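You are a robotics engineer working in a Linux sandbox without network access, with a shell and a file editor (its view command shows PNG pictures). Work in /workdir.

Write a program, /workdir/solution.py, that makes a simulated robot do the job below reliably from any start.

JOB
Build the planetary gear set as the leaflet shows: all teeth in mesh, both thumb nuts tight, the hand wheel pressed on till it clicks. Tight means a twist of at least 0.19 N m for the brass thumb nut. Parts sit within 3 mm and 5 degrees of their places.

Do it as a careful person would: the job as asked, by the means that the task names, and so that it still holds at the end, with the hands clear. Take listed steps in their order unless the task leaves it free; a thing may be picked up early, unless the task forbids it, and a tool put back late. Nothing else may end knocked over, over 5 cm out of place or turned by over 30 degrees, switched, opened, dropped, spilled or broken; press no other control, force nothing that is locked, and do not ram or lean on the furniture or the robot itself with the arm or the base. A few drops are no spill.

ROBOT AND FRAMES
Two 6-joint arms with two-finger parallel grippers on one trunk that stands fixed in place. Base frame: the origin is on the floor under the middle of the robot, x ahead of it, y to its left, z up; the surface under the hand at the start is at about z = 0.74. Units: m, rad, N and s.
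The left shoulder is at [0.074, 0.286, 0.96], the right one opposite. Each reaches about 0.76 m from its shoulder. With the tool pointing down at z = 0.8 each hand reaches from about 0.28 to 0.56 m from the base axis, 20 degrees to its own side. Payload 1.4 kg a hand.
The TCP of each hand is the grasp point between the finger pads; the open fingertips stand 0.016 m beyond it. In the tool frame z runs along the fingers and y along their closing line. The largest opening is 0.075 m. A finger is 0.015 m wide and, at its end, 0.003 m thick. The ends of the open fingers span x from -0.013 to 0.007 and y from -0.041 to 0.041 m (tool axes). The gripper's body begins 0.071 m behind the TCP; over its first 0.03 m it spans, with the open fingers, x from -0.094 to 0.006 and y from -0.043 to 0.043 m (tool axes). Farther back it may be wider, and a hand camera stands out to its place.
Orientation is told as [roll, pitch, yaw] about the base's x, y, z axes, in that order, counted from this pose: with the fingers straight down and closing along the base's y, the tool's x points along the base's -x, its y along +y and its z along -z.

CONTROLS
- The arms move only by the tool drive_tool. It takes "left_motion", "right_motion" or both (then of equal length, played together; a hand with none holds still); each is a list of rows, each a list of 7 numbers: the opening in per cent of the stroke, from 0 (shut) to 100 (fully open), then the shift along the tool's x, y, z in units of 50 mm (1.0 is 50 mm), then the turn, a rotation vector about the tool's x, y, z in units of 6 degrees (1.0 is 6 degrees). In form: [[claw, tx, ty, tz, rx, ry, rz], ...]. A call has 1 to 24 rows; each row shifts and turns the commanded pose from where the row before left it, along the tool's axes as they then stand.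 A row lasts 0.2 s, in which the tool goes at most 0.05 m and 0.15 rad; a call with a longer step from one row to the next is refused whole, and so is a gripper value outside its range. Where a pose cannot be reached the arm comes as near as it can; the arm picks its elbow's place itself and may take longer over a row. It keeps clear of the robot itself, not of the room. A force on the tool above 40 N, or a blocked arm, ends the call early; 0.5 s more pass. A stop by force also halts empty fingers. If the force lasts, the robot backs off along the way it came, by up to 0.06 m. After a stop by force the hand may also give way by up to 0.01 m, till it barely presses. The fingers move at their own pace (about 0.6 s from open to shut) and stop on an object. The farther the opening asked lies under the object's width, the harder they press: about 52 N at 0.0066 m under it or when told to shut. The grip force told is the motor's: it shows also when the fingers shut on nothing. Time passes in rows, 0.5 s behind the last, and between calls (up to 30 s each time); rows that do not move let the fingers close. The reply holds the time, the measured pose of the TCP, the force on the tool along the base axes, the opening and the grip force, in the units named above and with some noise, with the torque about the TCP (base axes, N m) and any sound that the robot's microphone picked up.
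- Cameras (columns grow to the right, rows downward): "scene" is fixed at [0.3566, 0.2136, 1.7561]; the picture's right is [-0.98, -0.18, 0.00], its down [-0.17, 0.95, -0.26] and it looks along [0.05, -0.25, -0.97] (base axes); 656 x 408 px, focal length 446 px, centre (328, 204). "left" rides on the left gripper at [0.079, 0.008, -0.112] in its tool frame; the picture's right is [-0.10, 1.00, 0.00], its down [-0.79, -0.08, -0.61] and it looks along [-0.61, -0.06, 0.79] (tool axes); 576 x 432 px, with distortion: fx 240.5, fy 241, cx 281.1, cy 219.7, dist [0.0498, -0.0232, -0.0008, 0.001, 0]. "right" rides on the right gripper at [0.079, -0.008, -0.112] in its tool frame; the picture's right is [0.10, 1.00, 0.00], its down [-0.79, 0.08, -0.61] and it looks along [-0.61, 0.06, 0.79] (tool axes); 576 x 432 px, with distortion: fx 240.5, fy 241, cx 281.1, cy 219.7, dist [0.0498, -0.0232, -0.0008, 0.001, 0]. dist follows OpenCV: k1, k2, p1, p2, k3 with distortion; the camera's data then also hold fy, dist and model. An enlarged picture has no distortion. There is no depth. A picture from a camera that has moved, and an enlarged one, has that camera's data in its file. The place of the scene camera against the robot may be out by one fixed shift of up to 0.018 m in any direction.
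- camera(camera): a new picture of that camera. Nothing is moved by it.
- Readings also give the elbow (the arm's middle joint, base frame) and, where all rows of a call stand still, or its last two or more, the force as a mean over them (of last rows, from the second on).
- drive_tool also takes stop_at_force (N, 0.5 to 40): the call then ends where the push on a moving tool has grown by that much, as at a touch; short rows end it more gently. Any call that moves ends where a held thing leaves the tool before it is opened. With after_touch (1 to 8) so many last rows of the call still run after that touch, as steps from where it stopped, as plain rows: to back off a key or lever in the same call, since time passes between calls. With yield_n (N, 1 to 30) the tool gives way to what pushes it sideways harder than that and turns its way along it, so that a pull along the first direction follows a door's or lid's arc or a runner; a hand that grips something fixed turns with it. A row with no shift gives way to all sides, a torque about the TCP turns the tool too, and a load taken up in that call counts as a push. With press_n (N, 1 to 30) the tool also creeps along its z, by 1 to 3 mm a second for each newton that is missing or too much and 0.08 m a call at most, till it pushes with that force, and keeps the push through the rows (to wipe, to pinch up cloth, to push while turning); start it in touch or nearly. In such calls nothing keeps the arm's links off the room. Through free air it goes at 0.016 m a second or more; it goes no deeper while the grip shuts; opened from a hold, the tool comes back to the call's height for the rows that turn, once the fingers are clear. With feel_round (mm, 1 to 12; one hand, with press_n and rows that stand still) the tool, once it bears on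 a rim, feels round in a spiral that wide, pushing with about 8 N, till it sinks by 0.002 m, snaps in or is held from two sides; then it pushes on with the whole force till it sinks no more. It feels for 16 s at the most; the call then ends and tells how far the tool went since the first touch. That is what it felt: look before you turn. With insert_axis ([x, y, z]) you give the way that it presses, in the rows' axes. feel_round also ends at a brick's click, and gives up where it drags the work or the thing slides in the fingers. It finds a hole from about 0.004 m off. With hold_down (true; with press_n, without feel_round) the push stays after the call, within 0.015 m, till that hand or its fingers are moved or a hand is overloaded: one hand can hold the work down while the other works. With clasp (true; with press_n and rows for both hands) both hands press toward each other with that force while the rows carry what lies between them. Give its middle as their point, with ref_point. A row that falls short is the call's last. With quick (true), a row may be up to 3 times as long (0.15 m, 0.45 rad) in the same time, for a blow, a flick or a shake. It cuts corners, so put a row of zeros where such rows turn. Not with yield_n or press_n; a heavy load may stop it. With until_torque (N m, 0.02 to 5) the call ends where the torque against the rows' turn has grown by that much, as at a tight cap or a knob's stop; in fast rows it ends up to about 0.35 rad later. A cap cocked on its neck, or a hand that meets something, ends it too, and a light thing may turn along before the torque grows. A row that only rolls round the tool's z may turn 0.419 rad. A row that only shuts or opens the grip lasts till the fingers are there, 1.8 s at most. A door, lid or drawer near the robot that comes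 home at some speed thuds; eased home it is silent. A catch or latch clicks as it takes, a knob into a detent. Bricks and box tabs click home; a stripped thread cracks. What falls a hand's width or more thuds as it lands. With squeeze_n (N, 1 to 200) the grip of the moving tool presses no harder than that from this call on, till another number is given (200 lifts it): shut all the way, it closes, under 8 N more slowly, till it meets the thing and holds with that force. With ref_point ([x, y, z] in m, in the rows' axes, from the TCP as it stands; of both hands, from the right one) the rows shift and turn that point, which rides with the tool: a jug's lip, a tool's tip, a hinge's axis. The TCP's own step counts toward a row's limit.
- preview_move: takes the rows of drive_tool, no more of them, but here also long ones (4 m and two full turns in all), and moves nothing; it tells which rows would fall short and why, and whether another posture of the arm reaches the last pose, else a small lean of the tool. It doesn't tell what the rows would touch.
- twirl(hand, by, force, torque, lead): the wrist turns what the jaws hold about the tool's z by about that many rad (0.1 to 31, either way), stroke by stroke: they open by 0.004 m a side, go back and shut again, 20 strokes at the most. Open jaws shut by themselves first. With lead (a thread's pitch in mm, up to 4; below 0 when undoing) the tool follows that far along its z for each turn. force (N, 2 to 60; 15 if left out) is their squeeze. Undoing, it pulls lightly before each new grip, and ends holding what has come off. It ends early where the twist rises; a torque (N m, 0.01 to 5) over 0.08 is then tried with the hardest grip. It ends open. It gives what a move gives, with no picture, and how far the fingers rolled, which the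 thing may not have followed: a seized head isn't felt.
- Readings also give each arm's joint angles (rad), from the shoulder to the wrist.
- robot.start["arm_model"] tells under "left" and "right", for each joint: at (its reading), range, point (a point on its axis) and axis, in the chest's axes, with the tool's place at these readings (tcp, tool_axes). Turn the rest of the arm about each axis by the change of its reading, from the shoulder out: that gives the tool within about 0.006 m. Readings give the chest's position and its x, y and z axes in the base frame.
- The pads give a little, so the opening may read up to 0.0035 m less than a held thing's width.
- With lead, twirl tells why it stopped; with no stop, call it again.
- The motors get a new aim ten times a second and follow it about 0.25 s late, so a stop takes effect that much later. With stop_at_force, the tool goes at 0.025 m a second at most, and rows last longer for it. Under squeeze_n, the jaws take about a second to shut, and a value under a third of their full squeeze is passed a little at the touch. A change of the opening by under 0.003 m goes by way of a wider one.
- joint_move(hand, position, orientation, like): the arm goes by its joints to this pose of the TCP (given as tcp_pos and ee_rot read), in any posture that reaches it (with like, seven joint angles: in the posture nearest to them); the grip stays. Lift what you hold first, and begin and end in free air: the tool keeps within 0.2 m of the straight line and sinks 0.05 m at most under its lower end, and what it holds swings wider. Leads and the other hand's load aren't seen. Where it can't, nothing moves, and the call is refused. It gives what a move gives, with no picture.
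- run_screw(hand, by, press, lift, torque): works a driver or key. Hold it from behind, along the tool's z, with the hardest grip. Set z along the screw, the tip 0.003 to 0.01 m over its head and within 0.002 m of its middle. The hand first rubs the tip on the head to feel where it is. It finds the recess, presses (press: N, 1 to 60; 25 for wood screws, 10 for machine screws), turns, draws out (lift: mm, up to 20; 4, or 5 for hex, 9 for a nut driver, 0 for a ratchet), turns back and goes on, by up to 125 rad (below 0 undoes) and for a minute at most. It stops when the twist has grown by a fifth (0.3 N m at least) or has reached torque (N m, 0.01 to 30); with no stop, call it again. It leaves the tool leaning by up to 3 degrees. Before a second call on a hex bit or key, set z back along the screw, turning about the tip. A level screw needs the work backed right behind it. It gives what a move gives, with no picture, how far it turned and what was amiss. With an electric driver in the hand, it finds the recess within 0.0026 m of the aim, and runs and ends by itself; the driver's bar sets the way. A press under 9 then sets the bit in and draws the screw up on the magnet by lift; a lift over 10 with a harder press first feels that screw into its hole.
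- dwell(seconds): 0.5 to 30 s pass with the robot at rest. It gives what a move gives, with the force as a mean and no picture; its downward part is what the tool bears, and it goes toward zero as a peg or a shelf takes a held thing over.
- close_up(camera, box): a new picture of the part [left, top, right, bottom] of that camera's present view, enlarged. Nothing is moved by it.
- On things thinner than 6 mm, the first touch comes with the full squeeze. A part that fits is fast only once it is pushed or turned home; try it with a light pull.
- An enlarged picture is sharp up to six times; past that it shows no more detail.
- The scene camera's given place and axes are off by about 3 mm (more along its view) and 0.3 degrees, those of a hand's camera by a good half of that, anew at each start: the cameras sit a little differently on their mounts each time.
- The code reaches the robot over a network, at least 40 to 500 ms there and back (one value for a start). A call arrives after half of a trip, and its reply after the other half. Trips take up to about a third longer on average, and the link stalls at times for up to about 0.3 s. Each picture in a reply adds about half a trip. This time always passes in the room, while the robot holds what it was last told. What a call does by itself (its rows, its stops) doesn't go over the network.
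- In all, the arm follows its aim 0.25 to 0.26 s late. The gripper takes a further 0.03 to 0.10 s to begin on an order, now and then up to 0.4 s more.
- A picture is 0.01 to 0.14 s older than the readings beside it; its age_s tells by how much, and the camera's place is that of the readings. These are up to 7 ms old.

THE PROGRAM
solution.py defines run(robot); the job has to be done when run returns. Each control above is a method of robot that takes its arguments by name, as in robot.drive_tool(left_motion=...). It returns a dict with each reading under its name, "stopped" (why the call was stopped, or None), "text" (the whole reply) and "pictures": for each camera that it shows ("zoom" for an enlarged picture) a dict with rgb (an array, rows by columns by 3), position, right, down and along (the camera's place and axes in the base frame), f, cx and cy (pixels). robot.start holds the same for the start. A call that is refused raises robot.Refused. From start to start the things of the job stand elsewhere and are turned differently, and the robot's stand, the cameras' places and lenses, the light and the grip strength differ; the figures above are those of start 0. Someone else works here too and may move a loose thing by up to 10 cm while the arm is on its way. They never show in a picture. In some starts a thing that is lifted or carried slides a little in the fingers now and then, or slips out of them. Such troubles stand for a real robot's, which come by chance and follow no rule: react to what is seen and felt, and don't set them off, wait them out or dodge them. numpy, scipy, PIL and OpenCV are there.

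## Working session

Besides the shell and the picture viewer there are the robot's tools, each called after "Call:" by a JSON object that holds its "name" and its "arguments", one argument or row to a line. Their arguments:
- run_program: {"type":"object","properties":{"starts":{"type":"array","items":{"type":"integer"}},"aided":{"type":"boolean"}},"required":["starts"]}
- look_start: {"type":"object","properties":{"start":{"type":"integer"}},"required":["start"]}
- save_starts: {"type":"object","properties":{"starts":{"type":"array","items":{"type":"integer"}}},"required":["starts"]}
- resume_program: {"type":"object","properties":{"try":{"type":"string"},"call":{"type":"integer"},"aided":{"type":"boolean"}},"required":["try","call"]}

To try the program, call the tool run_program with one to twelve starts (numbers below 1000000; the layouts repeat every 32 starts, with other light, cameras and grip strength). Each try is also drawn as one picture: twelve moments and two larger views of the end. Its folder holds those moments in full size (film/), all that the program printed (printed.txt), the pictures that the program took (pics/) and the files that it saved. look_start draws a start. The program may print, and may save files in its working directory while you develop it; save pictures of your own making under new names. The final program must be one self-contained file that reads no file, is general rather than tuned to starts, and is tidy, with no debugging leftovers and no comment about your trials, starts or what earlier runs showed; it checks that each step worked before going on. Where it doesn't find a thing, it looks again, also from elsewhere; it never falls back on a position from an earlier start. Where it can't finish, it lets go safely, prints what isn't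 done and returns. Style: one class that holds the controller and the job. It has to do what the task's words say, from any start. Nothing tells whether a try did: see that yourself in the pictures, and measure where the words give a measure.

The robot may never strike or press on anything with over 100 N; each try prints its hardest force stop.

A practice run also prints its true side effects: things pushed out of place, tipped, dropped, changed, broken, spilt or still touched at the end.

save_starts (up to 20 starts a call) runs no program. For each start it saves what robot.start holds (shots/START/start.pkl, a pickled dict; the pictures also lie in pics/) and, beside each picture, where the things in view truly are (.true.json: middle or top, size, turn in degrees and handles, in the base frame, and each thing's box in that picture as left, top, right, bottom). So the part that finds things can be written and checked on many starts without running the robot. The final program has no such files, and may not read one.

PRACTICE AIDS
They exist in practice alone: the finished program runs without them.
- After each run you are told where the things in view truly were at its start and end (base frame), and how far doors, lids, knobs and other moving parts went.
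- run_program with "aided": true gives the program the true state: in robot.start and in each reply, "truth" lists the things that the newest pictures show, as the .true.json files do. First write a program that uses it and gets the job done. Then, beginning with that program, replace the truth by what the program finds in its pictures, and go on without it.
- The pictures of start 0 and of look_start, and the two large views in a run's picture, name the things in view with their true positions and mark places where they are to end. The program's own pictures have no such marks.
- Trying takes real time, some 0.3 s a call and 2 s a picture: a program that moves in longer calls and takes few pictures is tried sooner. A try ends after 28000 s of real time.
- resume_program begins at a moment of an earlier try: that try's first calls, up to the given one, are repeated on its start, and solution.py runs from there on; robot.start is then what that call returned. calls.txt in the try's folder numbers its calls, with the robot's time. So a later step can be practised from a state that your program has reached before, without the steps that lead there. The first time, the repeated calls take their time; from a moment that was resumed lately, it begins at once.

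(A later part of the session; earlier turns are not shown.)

```bash
cd /workdir; awk '/STATE 108/,/STATE 188/' runs/029_start130/log.txt | cut -c1-200; awk '/STATE 963/,0' runs/029_start130/log.txt | cut -c1-200; ls runs/029_start130/*.pkl | tr '\n' ' '
```

```text
STATE 108 t 234.1 22:30:05
[111-117] survey (483.4 -16.0 740.0 yaw 88.8 lean 0.0) th(427,-253|0.98) sp(456,140|0.95) th(304,-26|0.95) su(301,117|0.95) pl(481,-217|0.94) sp(390,126|0.93) pl(367,-257|0.93) pl(371,-183|0.92) ri(54
   [120] FALLEN thumb nut 0.92/264 at (304.5 -25.5 755.1 yaw -86.8 lean 178.7) low 740.8 TRUE [-2.4  5.6 -1.1] tilt 180
   [125] thumb nut 0.93/242 d [-0.3 -0.9 -0. ] r [ 0.5 -1.  -0.6] at (304.2 -26.4 755.1 yaw -86.2 lean 179.3) TRUE [-2.1  6.4 -1.1] tilt 180
   [128] thumb nut 0.95/244 d [ 0.7 -1.6 -0.5] r [ 0.3  0.4 -0. ] at (304.8 -28.0 754.6 yaw -86.8 lean 179.7) TRUE [-2.8  8.  -0.6] tilt 180
[128-129] settle err [-1.3  0.2 -0.9] 0.2 lead [ 1.  -1.5 -0. ] cpu 0.0
[129-131] descend err [ 0.9 -0.8 -0.1] 0.1 lead [ 1.1  0.1 -0.4] cpu 0.0
[131-132] settle err [ 0.3 -0.2  0.4] 0.2 lead [ 0.8  0.3 -0.8] cpu 0.0
A step has failed: the fingers did not close on the thumb nut.
STATE 133 t 291.5 22:31:13
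[136-140] survey (483.4 -16.0 740.0 yaw 88.8 lean 0.0) th(427,-253|0.98) th(315,1|0.97) su(301,117|0.95) sp(456,140|0.95) pl(481,-217|0.94) sp(390,126|0.93) pl(367,-257|0.93) pl(371,-183|0.92) ri(543,
   [143] FALLEN thumb nut 0.91/262 at (315.1 1.9 755.0 yaw 2.3 lean 179.4) low 740.8 TRUE [-2.1  5.2 -1. ] tilt 180
   [145] thumb nut 0.98/217 d [-1.2  0.7 -0.1] r [ 0.6 -0.   0.4] at (313.9 2.6 754.9 yaw 2.0 lean 179.5) TRUE [-0.8  4.4 -0.9] tilt 180
   [148] thumb nut 0.95/70 d [ 0.2 -0.4 -1.5] r [-0.7 -0.8  1. ] at (314.1 2.2 753.4 yaw 1.4 lean 178.6) TRUE [-0.9  4.8  0.6] tilt 180
[148-148] settle err [-0.7  1.4  2.5] 1.1 lead [ 0.6 -1.1 -1. ] cpu 0.0
[148-150] descend err [ 0.1  1.1 -0.4] 0.5 lead [ 2.3 -1.8  1.2] cpu 0.0
[150-151] settle err [0.5 0.3 0.5] 0.5 lead [ 1.8 -2.   0.7] cpu 0.0
   [154] thumb nut 0.80/159 d [ 0.8 -1.  -1.1] r [0.3 1.6 1. ] at (312.7 4.0 768.1 yaw 1.3 lean 179.9) TRUE [-1.7  5.   0.9] tilt 180
[145-154] take thumb nut lean 179 (0, None, 50) cost 41.4 w 24.5 cpu 0.4
STATE 154 t 337.1 22:32:04
   [155] !! stopped in row 7 (left hand): the held thing left the tool; the commanded pose is now the measured one | ["left joints allow a turn about the tool's z of: [1.745, -2.443]", 'stopped in row
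A step has failed: the left hand has lost its hold.
STATE 155 t 350.4 22:32:33
[158-164] survey (483.4 -16.0 740.0 yaw 88.8 lean 0.0) th(427,-253|0.98) th(315,2|0.96) sp(456,140|0.95) su(301,117|0.95) pl(481,-217|0.94) sp(390,126|0.93) pl(367,-257|0.93) pl(371,-183|0.92) ri(543,
   [167] FALLEN thumb nut 0.90/258 at (314.6 2.6 755.1 yaw -5.9 lean 178.5) low 740.8 TRUE [-1.5  5.5 -1.2] tilt 180
   [169] thumb nut 0.97/215 d [-0.3  1.4 -0.3] r [ 1.   0.8 -0.6] at (314.3 4.0 754.8 yaw -5.3 lean 179.5) TRUE [-1.3  4.  -0.8] tilt 180
   [172] thumb nut 0.92/71 d [-0.7  0.3 -1.3] r [-0.9 -0.  -1.5] at (313.6 4.3 753.5 yaw -4.4 lean 179.3) TRUE [-0.5  3.8  0.5] tilt 180
[172-173] settle err [-0.9  0.4 -1.7] 0.3 lead [-0.6  0.3 -0.5] cpu 0.0
[173-175] descend err [-0.8  0.3 -0.2] 0.4 lead [ 0.4 -1.5 -0.7] cpu 0.0
[175-176] settle err [-0.1 -0.3  0.1] 0.3 lead [ 0.5 -1.2 -0.7] cpu 0.0
   [179] thumb nut 0.87/175 d [ 2.1 -3.3 -0.8] r [ 0.4  0.8 -0.1] at (314.1 2.9 770.3 yaw -5.8 lean 179.8) TRUE [-2.1  6.1  0.7] tilt 180
[169-179] take thumb nut lean 179 (0, None, 50) cost 41.3 w 24.4 cpu 0.4
STATE 179 t 397.0 22:33:28
   [181] thumb nut 0.91/184 d [-0.4  0.2 -0.5] r [-0.  -0.4 -0.2] at (312.2 247.1 828.5 yaw 28.9 lean 95.4) TRUE [-3.3  3.1  0.1] tilt 95
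[182-185] descend err [0.1 0.2 1.8] 0.5 lead [-0.   1.8 -1.4] cpu 0.0
[179-188] put_down (313.0 248.9 753.8 yaw 29.3 lean 94.9) tool [-45.1  34.8  -0.1] r 258 cpu 0.2
[188-192] survey (483.4 -16.0 740.0 yaw 88.8 lean 0.0) th(427,-253|0.98) sp(456,140|0.95) su(301,117|0.95) pl(481,-217|0.94) pl(367,-257|0.93) sp(390,126|0.92) pl(371,-183|0.92) ri(543,236|0.91) ha(57
   [194] FALLEN thumb nut 0.93/242 at (316.3 249.6 751.5 yaw 33.5 lean 90.0) low 738.8 TRUE [-4.4  3.6  1.5] tilt 90
   [196] thumb nut 0.98/226 d [-0.4  0.7  1.2] r [-0.3 -0.2  0.1] at (315.9 250.3 752.8 yaw 33.9 lean 90.4) TRUE [-4.   2.9  0.3] tilt 90
   [199] thumb nut 0.98/230 d [-0.   0.5 -0.3] r [-0.6 -0.5  0.2] at (315.9 250.8 752.5 yaw 34.6 lean 91.1) TRUE [-4.   2.3  0.6] tilt 90
[199-199] settle err [-1.3 -0.1  1.9] 1.0 lead [ 1.4 -0.6 -1.3] cpu 0.0
[199-201] descend err [ 0.5 -1.1  0.2] 0.2 lead [-0.  -0.2 -0.6] cpu 0.0
[201-203] settle err [ 0.   0.6 -0.5] 0.3 lead [ 0.9  0.2 -0.1] cpu 0.0
   [206] thumb nut 0.88/147 d [-0.   1.  -0.4] r [-0.6 -0.5 -0.6] at (312.9 251.4 770.9 yaw 35.1 lean 91.7) TRUE [-4.   2.8  0.3] tilt 90
[196-206] take thumb nut lean 91 (0, None, 50) cost 3.2 w 24.5 cpu 0.4
STATE 206 t 461.6 22:35:11
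   [207] !! stopped in row 7 (left hand): the held thing left the tool; the commanded pose is now the measured one | ["left joints allow a turn about the tool's z of: [1.222, -3.142]", 'stopped in row
A step has failed: the left hand has lost its hold.
STATE 207 t 466.9 22:35:18
[210-216] survey (483.4 -16.0 740.0 yaw 88.8 lean 0.0) th(427,-253|0.98) sp(456,140|0.95) su(301,117|0.95) pl(481,-217|0.94) th(318,176|0.94) sp(390,126|0.93) pl(367,-258|0.93) pl(371,-183|0.92) ri(54
   [218] FALLEN thumb nut 0.97/278 at (319.5 178.9 754.4 yaw -93.0 lean 179.7) low 740.4 TRUE [-3.5  4.  -0.4] tilt 180
   [220] thumb nut 0.98/263 d [-0.3  0.2  0.7] r [ 0.2  0.1 -0.1] at (319.2 179.1 755.1 yaw -92.9 lean 179.8) TRUE [-3.3  3.9 -1.1] tilt 180
   [223] thumb nut 0.04/11 d [ 0.9 -0.2  0. ] r [0. 0. 0.] at (320.1 178.9 755.1 yaw -93.1 lean 179.8) TRUE [ 37.9 -66.9  -1.1] tilt 180
A step has failed: the thumb nut is not where it was.
STATE 223 t 500.2 22:36:00
[226-230] survey (483.4 -16.0 740.0 yaw 88.8 lean 0.0) th(427,-253|0.98) sp(456,140|0.95) su(301,117|0.95) sp(390,127|0.94) th(360,106|0.94) pl(481,-217|0.94) pl(368,-257|0.93) pl(371,-183|0.92) ri(54
   [232] FALLEN thumb nut 0.94/273 at (360.7 107.3 754.8 yaw 7.0 lean 179.6) low 740.7 TRUE [-2.6  4.8 -0.8] tilt 180
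   [236] thumb nut 0.95/247 d [-1.1 -1.8  0.2] r [ 0.8 -0.   0.1] at (359.6 105.4 755.0 yaw 6.9 lean 179.3) TRUE [-1.5  6.5 -1. ] tilt 180
   [239] thumb nut 0.93/238 d [ 0.9  0.3 -0.8] r [-0.5  0.3  0.5] at (360.5 105.8 754.2 yaw 6.5 lean 179.8) TRUE [-2.4  6.2 -0.2] tilt 180
[239-239] settle err [-1.1  1.8  2.5] 0.4 lead [ 0.2 -2.2 -1.8] cpu 0.0
[239-241] descend err [-1.3 -0.1 -0.2] 0.3 lead [ 2.  -2.1 -1.8] cpu 0.0
[241-243] settle err [-0.4 -0.1 -0.9] 0.4 lead [ 3.2 -1.3 -0.9] cpu 0.0
   [246] thumb nut 0.96/169 d [ 2.5  4.4 -0.1] r [-1.   1.6 -8.6] at (359.6 108.4 768.2 yaw 15.6 lean 178.2) TRUE [ 2.2  8.8 -6.2] tilt 157
[236-246] take thumb nut lean 180 (1, None, 50) cost 43.2 w 23.2 cpu 0.4
STATE 246 t 555.1 22:37:05
   [247] !! stopped in row 1 (right hand): the held thing left the tool; the commanded pose is now the measured one | ["right joints allow a turn about the tool's z of: [2.094, -2.094]", 'stopped in r
A step has failed: the right hand has lost its hold.
STATE 247 t 566.6 22:37:26
[250-257] survey (483.4 -16.0 740.0 yaw 88.8 lean 0.0) th(427,-253|0.98) sp(456,140|0.95) su(301,117|0.95) pl(481,-217|0.94) sp(390,127|0.94) th(356,146|0.94) pl(368,-257|0.93) pl(371,-183|0.92) ri(54
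   [259] FALLEN thumb nut 0.97/278 at (357.3 148.5 754.3 yaw 1.0 lean 179.7) low 740.3 TRUE [-3.3  4.5 -0.3] tilt 180
   [261] thumb nut 0.96/247 d [-1.1  1.4 -0.2] r [-0.3 -0.2  0.2] at (356.2 149.9 754.1 yaw 0.8 lean 179.9) TRUE [-2.1  3.1 -0.1] tilt 180
   [264] thumb nut 0.95/244 d [-0.7  0.2 -1.1] r [0.6 0.3 0.3] at (355.5 150.1 752.9 yaw 0.8 lean 179.4) TRUE [-1.5  2.8  1.1] tilt 180
[264-265] settle err [-1.5  0.2 -1.1] 0.1 lead [-1.1 -1.   0.8] cpu 0.0
[265-267] descend err [-0.4  0.7 -0.2] 0.3 lead [ 1.2 -1.4  1.3] cpu 0.0
[267-268] settle err [-0.3 -0.   0.3] 0.3 lead [ 1.5 -1.4  1. ] cpu 0.0
   [271] thumb nut 0.99/191 d [ 3.5 -2.4 -0.6] r [-0.4  1.3 -6.7] at (357.7 149.6 768.7 yaw 7.8 lean 178.8) TRUE [-3.8  4.4  1.3] tilt 179
[261-271] take thumb nut lean 179 (0, None, 50) cost 41.4 w 24.2 cpu 0.4
STATE 271 t 614.6 22:38:20
   [273] thumb nut 0.91/174 d [-0.4  0.1 -0.5] r [ 0.1 -0.1 -0.3] at (312.5 247.9 827.0 yaw 26.1 lean 96.9) TRUE [-2.7  4.3  0.9] tilt 97
[274-277] descend err [-0.7 -0.   1.5] 0.7 lead [ 0.2  1.2 -0. ] cpu 0.0
[271-280] put_down (313.2 248.3 754.2 yaw 26.0 lean 96.4) tool [-44.7  34.6  -0.2] r 258 cpu 0.2
[280-284] survey (483.4 -16.0 740.0 yaw 88.8 lean 0.0) th(427,-253|0.98) sp(456,140|0.95) su(301,117|0.95) pl(481,-217|0.94) pl(368,-257|0.93) sp(390,126|0.92) pl(371,-183|0.92) ri(543,236|0.91) ha(57
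   [286] FALLEN thumb nut 0.92/239 at (311.9 246.2 752.2 yaw 32.9 lean 90.1) low 739.4 TRUE [-4.1  3.9  0.8] tilt 90
   [288] thumb nut 0.98/226 d [-0.   0.7  0.5] r [-0.1  0.3  0.4] at (311.9 246.9 752.7 yaw 32.4 lean 90.4) TRUE [-4.1  3.2  0.3] tilt 90
   [291] thumb nut 0.99/233 d [-0.   0.7 -0.3] r [-0.5  0.6  0.4] at (311.8 247.6 752.4 yaw 31.4 lean 91.2) TRUE [-4.   2.6  0.7] tilt 90
[291-291] settle err [-0.6  0.5 -0.3] 1.1 lead [ 0.7 -1.3  0.9] cpu 0.0
[291-293] descend err [-0.   0.3  0.5] 0.5 lead [-0.2 -1.   1.1] cpu 0.0
[293-295] settle err [-0.1 -0.6 -1.1] 0.4 lead [ 1.1 -0.6  2.1] cpu 0.0
   [298] thumb nut 0.90/146 d [ 0.7  0.5 -0.5] r [-1.2  0.1  0.1] at (309.9 247.7 767.9 yaw 31.6 lean 91.8) TRUE [-4.   2.5  1.3] tilt 90
[288-298] take thumb nut lean 91 (0, None, 50) cost 3.2 w 24.4 cpu 0.4
STATE 298 t 680.7 22:40:09
   [300] thumb nut 0.90/142 d [-0.7 -0.8 -0.7] r [ 3.3 -1.9  0. ] at (311.9 274.1 813.8 yaw 137.3 lean 3.4) TRUE [-2.6  3.8  0.2] tilt 5
[301-304] descend err [0.8 0.5 2.1] 0.4 lead [-0.1 -0.9 -0.3] cpu 0.0
[298-307] put_down (311.5 274.2 740.7 yaw 137.3 lean 6.0) tool [-0.2 34.9 -0.2] r 253 cpu 0.2
[307-311] survey (483.4 -16.0 740.0 yaw 88.8 lean 0.0) th(427,-253|0.99) th(310,273|0.96) su(301,117|0.95) sp(456,140|0.94) pl(481,-217|0.94) sp(390,126|0.93) pl(367,-257|0.93) pl(371,-184|0.91) ri(54
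[311-311] work_place (400.0 -10.0 740.0 yaw 88.8 lean 0.0) strain 0.02 cpu 0.3
   [314] plate 0.75/518 d [ 0.4 -0.   0.9] r [ 0.3  0.  -0.1] at (483.7 -16.0 740.9 yaw 88.7 lean 0.3) TRUE [-2.9  5.  -0.9] tilt 0
   [317] plate 0.80/500 d [0.1 0.1 0.8] r [ 0.2  0.  -0.1] at (483.8 -15.9 740.8 yaw 88.6 lean 0.2) TRUE [-3.   4.9 -0.8] tilt 0
[317-317] settle err [0.1 0.7 2.8] 0.3 lead [-0.2 -0.7 -2.8] cpu 0.0
[317-319] descend err [ 0.1 -0.   0.2] 0.5 lead [-0.6 -1.7 -4.2] cpu 0.0
[319-320] settle err [-0.4 -0.2 -0.1] 0.5 lead [-0.2 -1.5 -4.1] cpu 0.0
   [327] plate 0.80/468 d [ 1.1 -0.5  1.5] r [ 0.1  0.  15.9] at (403.4 -10.4 741.5 yaw 104.5 lean 0.1) TRUE [-2.4  3.4 -1.5] tilt 0
[311-327] drag plate [-83.4   6.    0. ] (403.4 -10.4 740.0 yaw 104.5 lean 0.0) cpu 4.0
STATE 327 t 741.8 22:41:30
[327-332] survey (403.4 -10.4 740.0 yaw 104.5 lean 0.0) th(427,-253|0.98) th(311,273|0.96) su(301,117|0.95) pl(481,-217|0.94) sp(456,140|0.94) pl(368,-257|0.93) sp(390,126|0.92) pl(371,-183|0.92) ri(5
[332-332] work_place (403.4 -10.4 740.0 yaw 104.5 lean 0.0) strain 0.03 cpu 0.0
   [334] sun gear 0.90/334 d [ 0.3 -0.6 -0.1] r [-0.3 -0.3 -5.5] at (301.4 116.7 739.9 yaw -5.5 lean 0.4) TRUE [-2.3  5.2  0.3] tilt 0
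   [337] sun gear 0.97/344 d [ 0.1 -0.8 -0.4] r [-0.1 -0.4 -0.1] at (301.5 115.9 739.6 yaw -35.6 lean 0.4) TRUE [-2.4  6.   0.6] tilt 0
[337-337] settle err [ 0.9  0.6 -0.2] 0.8 lead [-1.1  0.2  0.5] cpu 0.0
[337-339] descend err [ 0.  -0.6 -0.9] 0.7 lead [-0.9  1.2  0.8] cpu 0.0
[339-342] settle err [-0.1  0.2 -0.2] 0.6 lead [ 0.6 -0.7  0.8] cpu 0.0
   [345] sun gear 0.93/185 d [ 0.7 -0.2  0. ] r [ 0.1 -0.6  0.3] at (300.4 117.4 756.3 yaw -35.2 lean 0.3) TRUE [-3.2  5.5 -0.1] tilt 0
[334-345] take sun gear lean 0 (0, 0, 0) cost 0.2 w 13.4 cpu 0.6
[332-345] pick sun gear left tilt 0 cost 0.2 w 13.4 cpu 1.3
DROP sun gear t 0.55 (359.5 50.1 814.9 yaw -56.8 lean 0.3) from plate 75
A step has failed: the left hand has lost its hold.
STATE 347 t 780.3 22:42:15
[350-354] survey (403.4 -10.4 740.0 yaw 104.5 lean 0.0) th(427,-253|0.98) th(311,273|0.96) sp(456,140|0.94) pl(481,-217|0.93) sp(390,126|0.93) pl(367,-257|0.93) pl(371,-183|0.92) ri(543,236|0.91) ha(5
   [357] FALLEN sun gear 0.86/323 at (361.0 50.8 754.6 yaw 3.3 lean 1.3) low 754.2 TRUE [-4.3  5.7 -2.4] tilt 0
   [359] sun gear 0.91/327 d [-0.2 -0.3 -0.3] r [ 0.4 -0.1 -0.1] at (360.9 50.5 754.4 yaw 3.2 lean 0.4) TRUE [-3.8  5.7 -2.2] tilt 0
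   [362] sun gear 0.94/337 d [-0.2  0.4 -1.3] r [ 0.3 -0.4  0.1] at (360.7 50.9 753.1 yaw 33.2 lean 0.5) TRUE [-3.7  5.3 -0.9] tilt 0
[362-363] settle err [-0.5 -0.9 -1.1] 0.5 lead [ 0.7 -0.3 -2.5] cpu 0.0
[363-365] descend err [0.2 0.1 0.3] 0.5 lead [ 0.2 -0.5 -3. ] cpu 0.0
[365-366] settle err [ 0.5 -0.4 -0.5] 0.5 lead [-0.3 -0.2 -2.5] cpu 0.0
   [369] sun gear 0.92/198 d [ 1.  -0.1 -0. ] r [ 0.4 -0.5 -0.6] at (360.6 49.3 768.5 yaw 32.7 lean 0.1) TRUE [-3.7  4.8 -1.3] tilt 1
[359-369] take sun gear lean 0 (1, 1, 10) cost 2.0 w 13.2 cpu 0.6
[357-369] pick sun gear right tilt 10 cost 2.0 w 13.2 cpu 1.7
STATE 369 t 828.9 22:43:22
   [371] sun gear 0.87/187 d [ 0.5 -0.2 -0.3] r [0.2 0.1 0. ] at (311.6 136.2 815.5 yaw 44.4 lean 0.6) TRUE [-3.6  4.1 -1.3] tilt 0
[372-375] descend err [-0.6 -0.2  3.3] 0.2 lead [ 0.4 -1.1 -6.8] cpu 0.0
[369-378] put_down (311.1 134.8 740.1 yaw 44.5 lean 0.3) tool [-0.  -9.7 -0.1] r 502 cpu 0.2
[378-383] survey (403.4 -10.4 740.0 yaw 104.5 lean 0.0) th(427,-253|0.98) th(310,273|0.96) sp(456,140|0.95) su(310,132|0.95) pl(481,-217|0.93) sp(390,126|0.93) pl(367,-257|0.93) pl(371,-183|0.92) ri(5
[383-383] work_place (403.4 -10.4 740.0 yaw 104.5 lean 0.0) strain 0.03 cpu 0.0
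   [386] sun gear 0.90/340 d [1.1 1.2 1.8] r [  0.2   0.4 -15.9] at (311.2 133.5 741.8 yaw -15.9 lean 0.4) TRUE [-3.3  3.6 -1.6] tilt 0
   [389] sun gear 0.94/342 d [-0.   0.2  0.1] r [ 0.2 -0.6 -0. ] at (311.1 133.7 741.9 yaw 134.1 lean 0.7) TRUE [-3.4  3.4 -1.7] tilt 0
[389-389] settle err [-0.7 -0.1  3.9] 0.4 lead [ 0.7 -0.1 -4. ] cpu 0.0
[389-391] descend err [ 0.4 -0.2  0.1] 0.1 lead [ 1.2  0.6 -2.3] cpu 0.0
[391-394] settle err [-0.2 -0.2  0.1] 0.1 lead [1.3 0.4 0. ] cpu 0.0
   [397] sun gear 0.93/201 d [0.7 1.1 0.2] r [-0.3 -0.9 -0.4] at (311.0 133.0 758.2 yaw 133.6 lean 0.7) TRUE [-3.2  3.2 -2. ] tilt 0
[386-397] take sun gear lean 0 (1, 1, 0) cost 1.1 w 13.3 cpu 0.6
[383-397] pick sun gear right tilt 0 cost 1.1 w 13.3 cpu 1.3
   [399] sun gear 0.94/203 d [ 0.4 -0.4  0.1] r [ 0.  -0.2 -0.3] at (403.1 -11.9 813.8 yaw 44.4 lean 0.3) TRUE [-3.2  4.9 -1.6] tilt 1
   [400] plate 0.79/506 d [ 0.5 -1.4  1.7] r [ 0.2 -0.1  0. ] at (403.8 -11.8 741.7 yaw 104.5 lean 0.2) TRUE [-3.   4.8 -1.7] tilt 0
   [402] sun gear 0.93/202 d [ 0.1 -0.5  0.1] r [0.1 0.1 0.1] at (404.5 -11.3 779.1 yaw 44.9 lean 0.0) TRUE [-3.5  5.3 -0.9] tilt 0
   [403] plate 0.83/438 d [0.2 0.1 1. ] r [ 0.2 -0.1  0.1] at (404.1 -11.7 741.0 yaw 104.6 lean 0.2) TRUE [-3.2  4.7 -1. ] tilt 0
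[403-406] descend err [ 0.1  1.2 -0. ] 0.5 lead [ 0.4 -1.9 -3.3] cpu 0.0
[403-408] lower True err [ 0.2 -0.3 -0.2] 0.5 lead [ 0.2 -1.6 -5.6] F [-0.4, 0.9, 2.4] cpu 0.0
[397-408] insert sun gear ('sun gear', 1, 0) elbow 0.78 t 903.4 cpu 1.7
< truncated lines 149-320 >
...3|0.96) ha(574,-221|0.90) br(508,113|0.75) cpu 1.3
   [744] bridge 0.92/260 d [0.4 1.2 1. ] r [ 0.1 -0.4 -0.4] at (508.7 114.4 741.0 yaw 86.6 lean 0.4) TRUE [-2.7  3.6 -1. ] tilt 0
   [747] bridge 0.95/262 d [ 0.5  0.1 -0.7] r [-0.   0.3  0. ] at (509.2 114.5 740.3 yaw -93.4 lean 0.3) TRUE [-3.2  3.5 -0.4] tilt 0
[747-747] settle err [-0.8  0.6  4.3] 0.4 lead [ 0.2 -0.7 -3.7] cpu 0.0
[747-749] descend err [0.4 0.1 0. ] 0.4 lead [-1.1 -1.7 -4. ] cpu 0.0
[749-750] settle err [ 0.4 -0.5  0.5] 0.6 lead [-1.5 -1.3 -4.5] cpu 0.0
   [753] bridge 0.90/207 d [-0.  -0.6  0.4] r [-0.5  0.5 -0.2] at (506.4 116.4 757.4 yaw -93.4 lean 1.3) TRUE [-3.5  2.6 -0.4] tilt 1
[744-753] take bridge lean 0 (0, 0, 0) cost 0.6 w 32.8 cpu 0.6
[741-753] pick bridge left tilt 0 cost 0.6 w 32.8 cpu 1.1
   [755] bridge 0.92/214 d [-0.2  0.4 -0.5] r [ 0.6  0.1 -0.1] at (402.8 -9.2 814.7 yaw -74.7 lean 0.1) TRUE [-2.8  4.2 -0.7] tilt 0
   [756] plate 0.82/260 d [0.5 0.3 0.2] r [-0.2  0.  -0.5] at (403.8 -12.4 740.2 yaw 104.6 lean 0.2) TRUE [-2.7  5.4 -0.2] tilt 0
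   [758] bridge 0.90/214 d [-0.3  0.8 -0.3] r [1.  0.3 0. ] at (404.0 -10.5 816.4 yaw -75.2 lean 1.1) TRUE [-3.   4.5 -0.4] tilt 0
   [759] plate 0.81/244 d [-0.2 -0.5  0. ] r [ 0.2  0.  -0.1] at (403.6 -12.9 740.0 yaw 104.5 lean 0.2) TRUE [-2.6  5.8 -0. ] tilt 0
[759-762] descend err [ 0.6  1.  -2. ] 0.3 lead [-1.6 -1.3 -2.8] cpu 0.0
[759-765] lower True err [0.3 0.8 0.7] 0.2 lead [-1.9 -2.1 -5.9] F [0.3, -0.1, 1.6] cpu 0.0
[753-765] insert bridge ('bridge', 0, 0) elbow 0.79 t 1563.8 cpu 3.6
   [769] plate 0.78/660 d [0.6 1.  0.4] r [0.  0.  0.2] at (404.1 -11.9 740.4 yaw 104.7 lean 0.0) TRUE [-3.1  4.9 -0.4] tilt 0
[768-770] sits bridge True ['0.80/268', '0.81/270', '0.80/268', '0.73/268', '0.62/279'] cpu 2.3
STATE 770 t 1568.3 22:58:34
[770-775] survey (404.1 -11.9 740.0 yaw 104.7 lean 0.0) th(427,-253|0.98) th(310,273|0.96) ha(574,-221|0.90) cpu 1.0
   [777] thumb nut 0.98/231 d [ 2.   1.5 -0. ] r [ 0.1  0.2 -2.3] at (312.2 274.5 740.0 yaw -2.3 lean 0.2) TRUE [-4.3  3.5  0. ] tilt 0
   [780] thumb nut 0.97/228 d [ 0.2 -0.6 -0.6] r [ 0.2  0.1 -0.1] at (312.4 273.8 739.4 yaw -2.4 lean 0.2) TRUE [-4.5  4.2  0.6] tilt 0
[780-780] settle err [0.8 1.5 3.6] 0.4 lead [-1.1 -0.9 -3. ] cpu 0.0
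[780-782] descend err [-0.4  0.2 -0.6] 0.4 lead [-0.8 -2.3 -2.1] cpu 0.0
[782-784] settle err [-0.4 -0.6 -1.1] 0.5 lead [ 0.4 -1.2 -1.2] cpu 0.0
   [787] thumb nut 1.00/158 d [-0.3 -0.1 -0.3] r [ 0.2  0.4 -0.1] at (310.7 274.0 758.6 yaw -2.4 lean 0.6) TRUE [-3.8  3.   0.4] tilt 0
[777-787] take thumb nut lean 0 (0, 0, 0) cost 0.0 w 24.4 cpu 0.4
[775-787] pick thumb nut left tilt 0 cost 0.0 w 24.4 cpu 0.8
   [789] thumb nut 0.99/157 d [-0.4  0.1 -0.2] r [-0.   0.1  0. ] at (382.0 70.3 818.4 yaw -35.0 lean 0.4) TRUE [-2.1  4.6  0.6] tilt 1
   [790] plate 0.75/515 d [-0.9 -0.8 -0.7] r [-0.1  0.1 -0.2] at (403.2 -12.7 739.3 yaw 104.6 lean 0.2) TRUE [-2.1  5.7  0.7] tilt 0
   [792] thumb nut 0.99/157 d [-0.1  0.   0. ] r [-0.  0. -0.] at (381.7 70.8 813.0 yaw -35.0 lean 0.5) TRUE [-2.7  5.1 -0. ] tilt 1
   [793] plate 0.76/496 d [ 0.7 -0.1 -0.3] r [-0.1  0.2  0.1] at (403.9 -12.8 739.7 yaw 104.6 lean 0.2) TRUE [-2.8  5.8  0.3] tilt 0
[793-796] descend err [ 0.4 -0.1  0.6] 0.6 lead [-2.2 -0.4 -4.4] cpu 0.0
[793-798] lower True err [0.4 0.4 0.2] 0.6 lead [-2.7 -0.7 -7.1] F [1.2, -1.2, 2.7] cpu 0.0
[787-798] insert thumb nut ('thumb nut', 0, 0) elbow 1.27 t 1620.2 cpu 3.1
   [802] plate 0.77/385 d [ 0.4  0.7 -0.2] r [0.1 0.1 0.1] at (404.2 -12.1 739.8 yaw 104.7 lean 0.2) TRUE [-3.3  5.   0.2] tilt 0
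[801-803] sits thumb nut True ['0.92/232', '0.95/232', '0.95/232', '0.22/232', '0.31/231'] cpu 2.6
STATE 803 t 1624.5 22:59:43
[803-807] survey (404.2 -12.1 740.0 yaw 104.7 lean 0.0) th(427,-253|0.98) ha(574,-221|0.90) cpu 0.8
[807-807] plan_stroke ('stroke', 0, 0) n 24 r 395 cpu 0.2
   [810] plate 0.79/748 d [ 0.3  0.7 -0.4] r [-0.2  0.   0.1] at (404.5 -11.5 739.6 yaw 104.8 lean 0.2) TRUE [-3.4  4.5  0.4] tilt 0
[811-811] settle err [-0.9 -0.1  2.7] 0.4 lead [ 0.9  0.1 -2.7] cpu 0.0
[811-813] descend err [ 1.2  0.1 -0.1] 0.4 lead [-2.6 -0.1 -5.1] cpu 0.0
[813-814] settle err [-0.8  0.  -0.3] 0.3 lead [-1.8 -0.1 -4.8] cpu 0.0
   [815] plate 0.78/679 d [-0.2 -0.6 -0.9] r [-0.3 -0.2  0. ] at (404.3 -12.0 739.1 yaw 104.8 lean 0.3) TRUE [-3.1  5.2  0.9] tilt 0
[815-815] settle err [-0.5  0.6 -0.3] 0.3 lead [-1.8 -0.1 -4.8] cpu 0.0
[816-817] stroke False z 24.7 est 5.5 M [-0.01, 0.01, 0.02] F [0.6, -2.2, 1.9] cpu 0.0
   [822] plate 0.78/676 d [ 0.7  0.7 -0.2] r [-0.3 -0.2  0.2] at (404.9 -11.3 739.8 yaw 105.0 lean 0.3) TRUE [-3.8  4.4  0.2] tilt 0
[822-825] settle err [-0.8 -0.  -1.1] 0.4 lead [-0.9 -1.  -3.9] cpu 0.0
[826-827] stroke False z 25.7 est 5.0 M [0.01, 0.06, 0.03] F [1.6, -0.6, 3.6] cpu 0.1
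   [832] plate 0.76/658 d [ 0.2  0.4 -0.2] r [-0.2 -0.1  0. ] at (405.2 -10.9 739.8 yaw 105.0 lean 0.2) TRUE [-4.1  4.   0.2] tilt 0
[832-832] settle err [0.  0.8 2. ] 0.4 lead [-0.2 -1.2 -1.4] cpu 0.0
[833-834] stroke False z 27.3 est 4.5 M [-0.07, -0.14, 0.01] F [-2.5, 1.3, 2.1] cpu 0.0
   [839] plate 0.75/642 d [-0.2  0.3 -0.2] r [-0.2 -0.1 -0. ] at (404.9 -10.7 739.8 yaw 105.0 lean 0.3) TRUE [-3.8  3.8  0.2] tilt 0
[839-839] settle err [0.5 0.8 1.3] 0.6 lead [-0.3 -1.1 -0.7] cpu 0.0
[840-841] stroke False z 27.1 est 4.0 M [0.05, 0.05, 0.0] F [1.3, -0.9, 2.8] cpu 0.0
   [846] plate 0.76/644 d [-0.1 -0.5 -0.1] r [-0.3 -0.  -0.1] at (404.8 -11.2 739.9 yaw 105.0 lean 0.3) TRUE [-3.7  4.2  0.1] tilt 0
[846-847] settle err [0.6 0.4 0.1] 0.7 lead [-2.3 -1.3 -0.9] cpu 0.0
[848-849] stroke False z 25.2 est 3.5 M [-0.07, -0.11, 0.03] F [-0.9, -0.8, 1.3] cpu 0.0
   [854] plate 0.76/648 d [-0.   0.2 -0.2] r [-0.2 -0.   0. ] at (404.8 -10.9 739.8 yaw 105.0 lean 0.3) TRUE [-3.7  4.   0.2] tilt 0
[854-856] settle err [-0.2 -0.1 -0.4] 0.6 lead [-2.4 -1.4 -1.6] cpu 0.0
[857-858] stroke False z 24.1 est 3.0 M [-0.04, -0.07, 0.05] F [-1.5, -0.7, 1.1] cpu 0.0
   [863] plate 0.76/647 d [0.1 0.2 0.1] r [-0.2  0.   0.1] at (404.9 -10.8 740.1 yaw 105.0 lean 0.2) TRUE [-3.8  3.8 -0.1] tilt 0
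[863-864] settle err [0.5 0.2 0.3] 0.9 lead [-2.3 -1.1 -1.3] cpu 0.0
[865-866] stroke False z 25.3 est 2.5 M [-0.02, 0.06, 0.09] F [-1.4, 0.3, 0.7] cpu 0.0
   [871] plate 0.76/638 d [-0.2 -0.2  0. ] r [-0.2 -0.  -0. ] at (404.7 -10.9 740.0 yaw 105.0 lean 0.2) TRUE [-3.6  4.  -0. ] tilt 0
[871-872] settle err [ 0.5 -0.3  0.2] 0.8 lead [-3.1 -0.  -1.3] cpu 0.0
[873-874] stroke False z 24.6 est 2.0 M [0.01, 0.01, 0.05] F [-0.4, -2.3, 2.8] cpu 0.0
   [879] plate 0.75/635 d [ 0.1  0.1 -0.1] r [-0.2 -0.1  0. ] at (404.8 -10.9 739.9 yaw 105.0 lean 0.3) TRUE [-3.7  3.9  0.1] tilt 0
[879-880] settle err [0.4 0.3 0. ] 0.9 lead [-2.8 -0.  -1.4] cpu 0.0
[881-882] stroke False z 23.8 est 1.5 M [0.02, 0.09, 0.02] F [1.5, -1.7, 1.5] cpu 0.0
   [887] plate 0.77/650 d [-0.  -0.  -0.2] r [-0.2 -0.  -0. ] at (404.8 -10.9 739.8 yaw 105.0 lean 0.2) TRUE [-3.7  3.9  0.2] tilt 0
[887-889] settle err [-0.3  0.4 -0.7] 1.2 lead [-4.  -0.8 -1.6] cpu 0.0
[890-891] stroke False z 22.5 est 1.0 M [0.06, 0.13, 0.02] F [2.2, -1.3, 1.9] cpu 0.0
   [896] plate 0.74/622 d [0.2 0.4 0.1] r [-0.2 -0.   0. ] at (404.9 -10.5 740.1 yaw 105.0 lean 0.2) TRUE [-4.8  4.5 -0.1] tilt 0
[896-897] settle err [-0.1  0.6  1.1] 1.2 lead [-3.2 -0.5 -2.2] cpu 0.0
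[898-899] stroke False z 23.0 est 0.5 M [-0.11, -0.06, 0.01] F [-1.9, -0.2, 2.2] cpu 0.0
   [904] plate 0.76/641 d [-0.3 -0.2  0.1] r [-0.2  0.1 -0.1] at (404.6 -10.7 740.1 yaw 105.0 lean 0.2) TRUE [-4.5  4.7 -0.1] tilt 0
[904-907] settle err [-0.4  0.3  0.4] 1.5 lead [-3.6 -1.7 -1.8] cpu 0.0
[908-909] stroke False z 21.9 est 0.0 M [-0.22, -0.33, 0.06] F [-2.5, 1.1, 1.3] cpu 0.0
   [914] plate 0.75/628 d [ 2.9  2.7 -0.1] r [-0.2 -0.  -2. ] at (407.5 -8.0 739.9 yaw 103.0 lean 0.2) TRUE [-4.4  5.   0.1] tilt 0
[914-917] settle err [ 0.2  0.4 -0.2] 1.5 lead [-4.1  0.2 -3.3] cpu 0.0
   [919] !! stopped in row 7 (left hand): the torque grew by the amount asked; the commanded pose is now the measured one | ["left joints allow a turn about the tool's z of: [2.967, -1.222]", 'stopped
[918-937] stroke True z 20.0 est 0.0 M [-0.07, 0.02, 0.28] F [1.6, 0.9, 8.7] cpu 0.1
   [941] plate 0.76/802 d [ 1.8  2.9 -0.1] r [-0.3  0.2 -3.8] at (409.3 -5.1 739.9 yaw 99.2 lean 0.4) TRUE [-2.1  5.   0.1] tilt 0
[940-942] sits thumb nut True ['0.95/230', '0.94/231', '0.60/230', '0.49/230', '0.38/229'] cpu 2.5
STATE 942 t 1951.5 23:07:24
[942-948] survey (409.3 -5.1 740.0 yaw 99.2 lean 0.0) th(427,-253|0.98) ha(574,-221|0.90) cpu 0.9
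   [950] thumb nut 0.98/230 d [ 0.3 -0.5  1.2] r [-0.2  0.2  0.5] at (427.5 -253.2 741.2 yaw 0.5 lean 0.3) TRUE [-2.6  5.2 -1.2] tilt 0
   [953] thumb nut 0.99/231 d [-0.1  0.4  0. ] r [-0.1  0.4  0.1] at (427.5 -252.8 741.2 yaw 0.6 lean 0.4) TRUE [-2.5  4.8 -1.2] tilt 0
[953-954] settle err [-2.3  0.1 -2.6] 0.2 lead [-1.6 -2.1  0.1] cpu 0.0
[954-956] descend err [1.2 0.4 1.3] 0.7 lead [-3.  -3.  -3.7] cpu 0.0
[956-959] settle err [ 0.7  0.2 -0.7] 0.5 lead [-1.9 -2.6 -1.3] cpu 0.0
   [962] thumb nut 0.99/155 d [ 0.6  0.1 -0.2] r [ 0.1  0.7 -0.1] at (428.0 -251.7 758.0 yaw 0.5 lean 1.2) TRUE [-3.1  4.7 -1. ] tilt 1
[950-962] take thumb nut lean 0 (1, 0, 0) cost 2.1 w 24.2 cpu 0.4
[948-962] pick thumb nut right tilt 0 cost 2.1 w 24.2 cpu 0.6
   [963] !! stopped in row 10 (right hand): the held thing left the tool; the commanded pose is now the measured one | ["right joints allow a turn about the tool's z of: [2.094, -1.92]", 'stopped in r
A step has failed: the right hand has lost its hold.
STATE 963 t 1991.5 23:07:56
[966-972] survey (409.3 -5.1 740.0 yaw 99.2 lean 0.0) th(430,-122|0.99) ha(574,-221|0.90) cpu 1.1
   [975] FALLEN thumb nut 0.92/261 at (431.9 -123.1 755.8 yaw -1.7 lean 179.0) low 741.5 TRUE [-2.9  6.  -1.8] tilt 180
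   [977] thumb nut 0.91/235 d [ 1.1 -3.   0. ] r [-0.1 -1.  -0. ] at (433.0 -126.2 755.8 yaw -1.7 lean 179.2) TRUE [-3.9  9.1 -1.8] tilt 180
   [980] thumb nut 0.93/239 d [ 0.4  0.  -0.5] r [ 0.1 -0.  -0. ] at (433.4 -126.2 755.2 yaw -1.7 lean 179.1) TRUE [-4.4  9.1 -1.2] tilt 180
[980-980] settle err [0.5 0.2 3.5] 0.4 lead [-0.9 -0.2 -2.9] cpu 0.0
[980-982] descend err [-0.8 -0.1  0.3] 0.3 lead [-0.2 -0.3 -3.4] cpu 0.0
[982-983] settle err [-0.8 -0.1 -0.5] 0.1 lead [ 0.6 -0.3 -2.9] cpu 0.0
A step has failed: the fingers did not close on the thumb nut.
STATE 984 t 2034.0 23:08:46
[987-992] survey (409.3 -5.1 740.0 yaw 99.2 lean 0.0) th(433,-115|1.00) ha(574,-221|0.90) cpu 0.8
   [995] FALLEN thumb nut 0.95/232 at (434.4 -115.7 756.1 yaw 52.7 lean 179.1) low 741.9 TRUE [-2.5  5.6 -2.1] tilt 180
A step has failed: the thumb nut cannot be gripped as it has fallen.
STATE 995 t 2056.4 23:09:19
[998-1002] survey (409.3 -5.1 740.0 yaw 99.2 lean 0.0) th(433,-115|1.00) ha(574,-221|0.90) cpu 0.8
   [1005] FALLEN thumb nut 0.94/222 at (434.1 -115.1 755.8 yaw -6.8 lean 179.0) low 741.6 TRUE [-2.1  5.  -1.8] tilt 180
A step has failed: the thumb nut cannot be gripped as it has fallen.
STATE 1005 t 2081.0 23:09:42
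[1008-1012] survey (409.3 -5.1 740.0 yaw 99.2 lean 0.0) th(433,-115|1.00) ha(574,-221|0.90) cpu 0.8
   [1015] FALLEN thumb nut 0.95/229 at (434.1 -115.7 755.3 yaw 52.4 lean 178.9) low 741.1 TRUE [-2.2  5.7 -1.3] tilt 180
A step has failed: the thumb nut cannot be gripped as it has fallen.
STATE 1015 t 2104.9 23:10:06
[1018-1022] survey (409.3 -5.1 740.0 yaw 99.2 lean 0.0) th(433,-115|1.00) ha(574,-221|0.90) cpu 0.7
   [1025] FALLEN thumb nut 0.98/110 at (433.9 -114.9 755.6 yaw -6.7 lean 178.8) low 741.3 TRUE [-2.   4.8 -1.6] tilt 180
A step has failed: the thumb nut cannot be gripped as it has fallen.
STATE 1025 t 2133.0
STATE 963 t 1991.5 23:07:56
[966-972] survey (409.3 -5.1 740.0 yaw 99.2 lean 0.0) th(430,-122|0.99) ha(574,-221|0.90) cpu 1.1
   [975] FALLEN thumb nut 0.92/261 at (431.9 -123.1 755.8 yaw -1.7 lean 179.0) low 741.5 TRUE [-2.9  6.  -1.8] tilt 180
   [977] thumb nut 0.91/235 d [ 1.1 -3.   0. ] r [-0.1 -1.  -0. ] at (433.0 -126.2 755.8 yaw -1.7 lean 179.2) TRUE [-3.9  9.1 -1.8] tilt 180
   [980] thumb nut 0.93/239 d [ 0.4  0.  -0.5] r [ 0.1 -0.  -0. ] at (433.4 -126.2 755.2 yaw -1.7 lean 179.1) TRUE [-4.4  9.1 -1.2] tilt 180
[980-980] settle err [0.5 0.2 3.5] 0.4 lead [-0.9 -0.2 -2.9] cpu 0.0
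[980-982] descend err [-0.8 -0.1  0.3] 0.3 lead [-0.2 -0.3 -3.4] cpu 0.0
[982-983] settle err [-0.8 -0.1 -0.5] 0.1 lead [ 0.6 -0.3 -2.9] cpu 0.0
A step has failed: the fingers did not close on the thumb nut.
STATE 984 t 2034.0 23:08:46
[987-992] survey (409.3 -5.1 740.0 yaw 99.2 lean 0.0) th(433,-115|1.00) ha(574,-221|0.90) cpu 0.8
   [995] FALLEN thumb nut 0.95/232 at (434.4 -115.7 756.1 yaw 52.7 lean 179.1) low 741.9 TRUE [-2.5  5.6 -2.1] tilt 180
A step has failed: the thumb nut cannot be gripped as it has fallen.
STATE 995 t 2056.4 23:09:19
[998-1002] survey (409.3 -5.1 740.0 yaw 99.2 lean 0.0) th(433,-115|1.00) ha(574,-221|0.90) cpu 0.8
   [1005] FALLEN thumb nut 0.94/222 at (434.1 -115.1 755.8 yaw -6.8 lean 179.0) low 741.6 TRUE [-2.1  5.  -1.8] tilt 180
A step has failed: the thumb nut cannot be gripped as it has fallen.
STATE 1005 t 2081.0 23:09:42
[1008-1012] survey (409.3 -5.1 740.0 yaw 99.2 lean 0.0) th(433,-115|1.00) ha(574,-221|0.90) cpu 0.8
   [1015] FALLEN thumb nut 0.95/229 at (434.1 -115.7 755.3 yaw 52.4 lean 178.9) low 741.1 TRUE [-2.2  5.7 -1.3] tilt 180
A step has failed: the thumb nut cannot be gripped as it has fallen.
STATE 1015 t 2104.9 23:10:06
[1018-1022] survey (409.3 -5.1 740.0 yaw 99.2 lean 0.0) th(433,-115|1.00) ha(574,-221|0.90) cpu 0.7
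   [1025] FALLEN thumb nut 0.98/110 at (433.9 -114.9 755.6 yaw -6.7 lean 178.8) low 741.3 TRUE [-2.   4.8 -1.6] tilt 180
A step has failed: the thumb nut cannot be gripped as it has fallen.
STATE 1025 t 2133.0
runs/029_start130/state_0000.pkl runs/029_start130/state_0068.pkl runs/029_start130/state_0092.pkl runs/029_start130/state_0108.pkl runs/029_start130/state_0133.pkl runs/029_start130/state_0154.pkl runs/029_start130/state_0155.pkl runs/029_start130/state_0179.pkl runs/029_start130/state_0206.pkl runs/029_start130/state_0207.pkl runs/029_start130/state_0223.pkl runs/029_start130/state_0246.pkl runs/029_start130/state_0247.pkl runs/029_start130/state_0271.pkl runs/029_start130/state_0298.pkl runs/029_start130/state_0327.pkl runs/029_start130/state_0347.pkl runs/029_start130/state_0369.pkl runs/029_start130/state_0413.pkl runs/029_start130/state_0447.pkl runs/029_start130/state_0482.pkl runs/029_start130/state_0517.pkl runs/029_start130/state_0553.pkl runs/029_start130/state_0572.pkl runs/029_start130/state_0594.pkl runs/029_start130/state_0635.pkl runs/029_start130/state_0673.pkl runs/029_start130/state_0712.pkl runs/029_start130/state_0736.pkl runs/029_start130/state_0770.pkl runs/029_start130/state_0803.pkl runs/029_start130/state_0942.pkl runs/029_start130/state_0963.pkl runs/029_start130/state_0984.pkl runs/029_start130/state_0995.pkl runs/029_start130/state_1005.pkl runs/029_start130/state_1015.pkl runs/029_start130/state_1025.pkl 
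```

```bash
cd /workdir; sed -n '119,133p;974,986p' runs/029_start130/calls.txt | cut -c1-260; awk '/STATE 5[0-9][0-9]/,0' runs/029_start140/log.txt | grep -B12 -A6 'did not close' | cut -c1-200; grep -B6 -A8 'cannot be gripped as it lies' runs/029_start129/log.txt | cut -c1-220
```

```text
119 257.6 s drive_tool
120 258.0 s close_up
121 270.0 s drive_tool
122 271.7 s drive_tool
123 277.9 s drive_tool
124 279.2 s drive_tool
125 279.7 s close_up
126 281.7 s drive_tool
127 283.4 s drive_tool
128 283.9 s close_up
129 285.5 s drive_tool
130 287.2 s drive_tool
131 288.8 s drive_tool
132 290.0 s drive_tool
133 291.5 s drive_tool
974 2014.2 s drive_tool
975 2014.7 s close_up
976 2022.8 s drive_tool
977 2023.2 s close_up
978 2025.2 s drive_tool
979 2026.9 s drive_tool
980 2027.4 s close_up
981 2029.6 s drive_tool
982 2031.3 s drive_tool
983 2032.5 s drive_tool
984 2034.0 s drive_tool
985 2035.2 s drive_tool
986 2036.8 s drive_tool
[845-846] stroke False z 24.5 est 4.0 M [-0.04, -0.09, 0.07] F [0.5, -1.0, 3.1] cpu 0.0
   [851] plate 0.81/619 d [ 0.1 -0.   0.3] r [ 0.3 -0.2  0. ] at (353.5 38.7 740.3 yaw 12.3 lean 0.3) TRUE [ 2.5 -1.5 -0.3] tilt 0
[851-852] settle err [0.5 0.6 0.5] 0.8 lead [ 0.7  4.4 -0.3] cpu 0.0
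[853-854] stroke False z 26.2 est 3.5 M [0.04, 0.05, -0.01] F [2.5, -1.4, 1.8] cpu 0.0
   [859] plate 0.80/613 d [ 0.2 -0.2  0.6] r [ 0.2 -0.2 -0. ] at (353.8 38.5 740.6 yaw 12.2 lean 0.3) TRUE [ 2.3 -1.4 -0.6] tilt 0
[859-860] settle err [ 0.4 -0.8  0.8] 0.8 lead [ 0.8  6.  -2. ] cpu 0.0
[861-862] stroke False z 26.0 est 3.0 M [-0.07, -0.12, 0.04] F [-2.3, 2.2, 1.3] cpu 0.1
   [867] plate 0.82/631 d [0.1 0.2 0.3] r [ 0.3 -0.2 -0.1] at (353.9 38.7 740.3 yaw 12.2 lean 0.3) TRUE [ 2.2 -1.6 -0.3] tilt 0
[867-868] settle err [-0.2 -0.  -0.4] 0.9 lead [ 1.   6.6 -1.6] cpu 0.0
[869-870] stroke False z 23.6 est 2.5 M [0.01, 0.06, 0.05] F [0.8, -1.6, 3.6] cpu 0.0
   [875] plate 0.79/590 d [-1.  -1.7  0.4] r [ 0.2 -0.2 -0.5] at (352.9 37.0 740.4 yaw 11.7 lean 0.3) TRUE [ 3.2  0.1 -0.4] tilt 0
[875-878] settle err [ 2.6 -2.4  6.6] 4.0 lead [-13.5  12.9 -27.9] cpu 0.0
A step has failed: the fingers did not close on the thumb nut.
STATE 879 t 1699.8 23:05:57
[882-887] survey (352.9 37.0 740.0 yaw 11.7 lean 0.0) ha(622,-170|0.87) cpu 0.8
[887-887] plan_stroke ('stroke', 0, 0) n 24 r 450 cpu 0.2
   [890] plate 0.80/676 d [1.1 0.8 0.5] r [0.2 0.1 0.1] at (354.0 37.8 740.5 yaw 11.8 lean 0.2) TRUE [ 3.  -0.7 -0.5] tilt 0
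[891-892] settle err [ 0.9 -0.4  1. ] 1.1 lead [ 0.6  7.6 -6.5] cpu 0.0
[892-894] descend err [0.4 0.3 0.1] 1.2 lead [-0.2  8.  -8.2] cpu 0.0
[894-895] settle err [-0.1  0.1  0.4] 1.1 lead [-0.1  8.  -8.7] cpu 0.0
   [896] plate 0.81/608 d [0.2 0.3 0.1] r [ 0.3 -0.1 -0. ] at (354.1 38.1 740.1 yaw 11.8 lean 0.3) TRUE [ 2.9 -0.9 -0.1] tilt 0
[896-896] settle err [-0.3 -0.2  0.4] 1.1 lead [-0.1  8.  -8.7] cpu 0.0
[897-898] stroke False z 22.5 est 2.0 M [0.07, 0.06, 0.04] F [2.0, -1.4, 1.7] cpu 0.0
   [903] plate 0.80/609 d [-0.2 -1.6  0.4] r [ 0.2 -0.1 -0.5] at (354.0 36.4 740.4 yaw 11.3 lean 0.2) TRUE [ 3.1 -0.3 -0.4] tilt 0
[903-906] settle err [-5.2  2.4 -9. ] 1.7 lead [ -0.8  12.3 -12. ] cpu 0.0
[907-908] stroke False z 14.8 est 1.5 M [0.02, -0.01, 0.04] F [0.7, 0.2, 2.0] cpu 0.0
   [913] plate 0.81/624 d [ 0.4 -0.8  0.4] r [ 0.2 -0.  -0.5] at (354.4 35.7 740.4 yaw 10.8 lean 0.2) TRUE [ 2.6 -0.5 -0.4] tilt 0
[913-916] settle err [ 1.3 -3.6  6.7] 3.9 lead [ -7.   20.9 -27.9] cpu 0.0
A step has failed: the fingers did not close on the thumb nut.
STATE 917 t 1782.8 23:08:40
[920-925] survey (354.4 35.7 740.0 yaw 10.8 lean 0.0) ha(622,-170|0.87) cpu 0.8
[925-925] plan_stroke ('stroke', 0, 15) n 24 r 453 cpu 0.2
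   [928] plate 0.83/588 d [-0.   1.4 -1.1] r [ 0.7 -0.1  0. ] at (354.3 37.1 738.9 yaw 10.8 lean 0.7) TRUE [ 2.7 -1.7  1.1] tilt 0
[929-930] settle err [-1.6 -0.1 -0.8] 1.5 lead [ 0.5  8.4 -4. ] cpu 0.0
[930-932] descend err [ 0.5 -0.5  1. ] 1.7 lead [-0.4  9.5 -9.1] cpu 0.0
[667-686] stroke True z 21.1 est 0.0 M [0.1, 0.06, 0.3] F [-0.4, -0.2, 8.4] cpu 0.1
   [690] plate 0.85/570 d [0.2 1.3 0.7] r [ 0.   0.2 -1.6] at (346.0 52.1 740.7 yaw 3.6 lean 0.2) TRUE [-2.1 -2.1 -0.7] tilt 0
[689-691] sits thumb nut True ['0.91/230', '0.41/229', '0.74/231', '0.27/230', '0.18/229'] cpu 2.3
STATE 691 t 1119.0 22:55:32
[691-698] survey (346.0 52.1 740.0 yaw 3.6 lean 0.0) th(615,140|0.89) ha(570,36|0.88) cpu 1.1
   [701] thumb nut 0.97/227 d [ 0.7  0.2 -1.1] r [ 0.   0.1 -4.3] at (615.7 140.2 738.9 yaw -4.3 lean 0.1) TRUE [-2.7 -2.2  1.1] tilt 0
A step has failed: the thumb nut cannot be gripped as it lies.
STATE 701 t 1139.3 22:55:49
[704-709] survey (346.0 52.1 740.0 yaw 3.6 lean 0.0) th(615,140|0.89) ha(570,36|0.88) cpu 1.0
   [712] thumb nut 1.00/232 d [ 1.   0.3 -1.1] r [ 0.   0.1 -4.3] at (616.0 140.3 738.9 yaw -4.3 lean 0.1) TRUE [-3.  -2.3  1.1] tilt 0
A step has failed: the thumb nut cannot be gripped as it lies.
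STATE 712 t 1158.6 22:56:06
[715-720] survey (346.0 52.1 740.0 yaw 3.6 lean 0.0) th(615,140|0.89) ha(570,36|0.88) cpu 1.0
[720-720] free_spot thumb nut (360.0 180.0 740.0 yaw -20.0 lean 0.0) cpu 0.7
   [723] thumb nut 1.00/235 d [-0.5 -0.4 -1.6] r [ 0.   0.1 -4.3] at (614.5 139.6 738.4 yaw -4.3 lean 0.1) TRUE [-1.5 -1.6  1.6] tilt 0
   [726] thumb nut 0.98/244 d [ 0.8 -0.6 -0.4] r [ 0.  -0.  -0.1] at (615.3 139.0 738.0 yaw -4.4 lean 0.0) TRUE [-2.3 -1.   2. ] tilt 0
[726-726] settle err [0.9 1.5 3.9] 0.4 lead [-1.7 -0.9 -3.4] cpu 0.0
[726-728] descend err [ 0.1  0.2 -0. ] 0.4 lead [-2.  -1.7 -3.9] cpu 0.0
[728-730] settle err [ 0.4 -0.4 -0.3] 0.3 lead [-1.4 -0.9 -1.9] cpu 0.0
```

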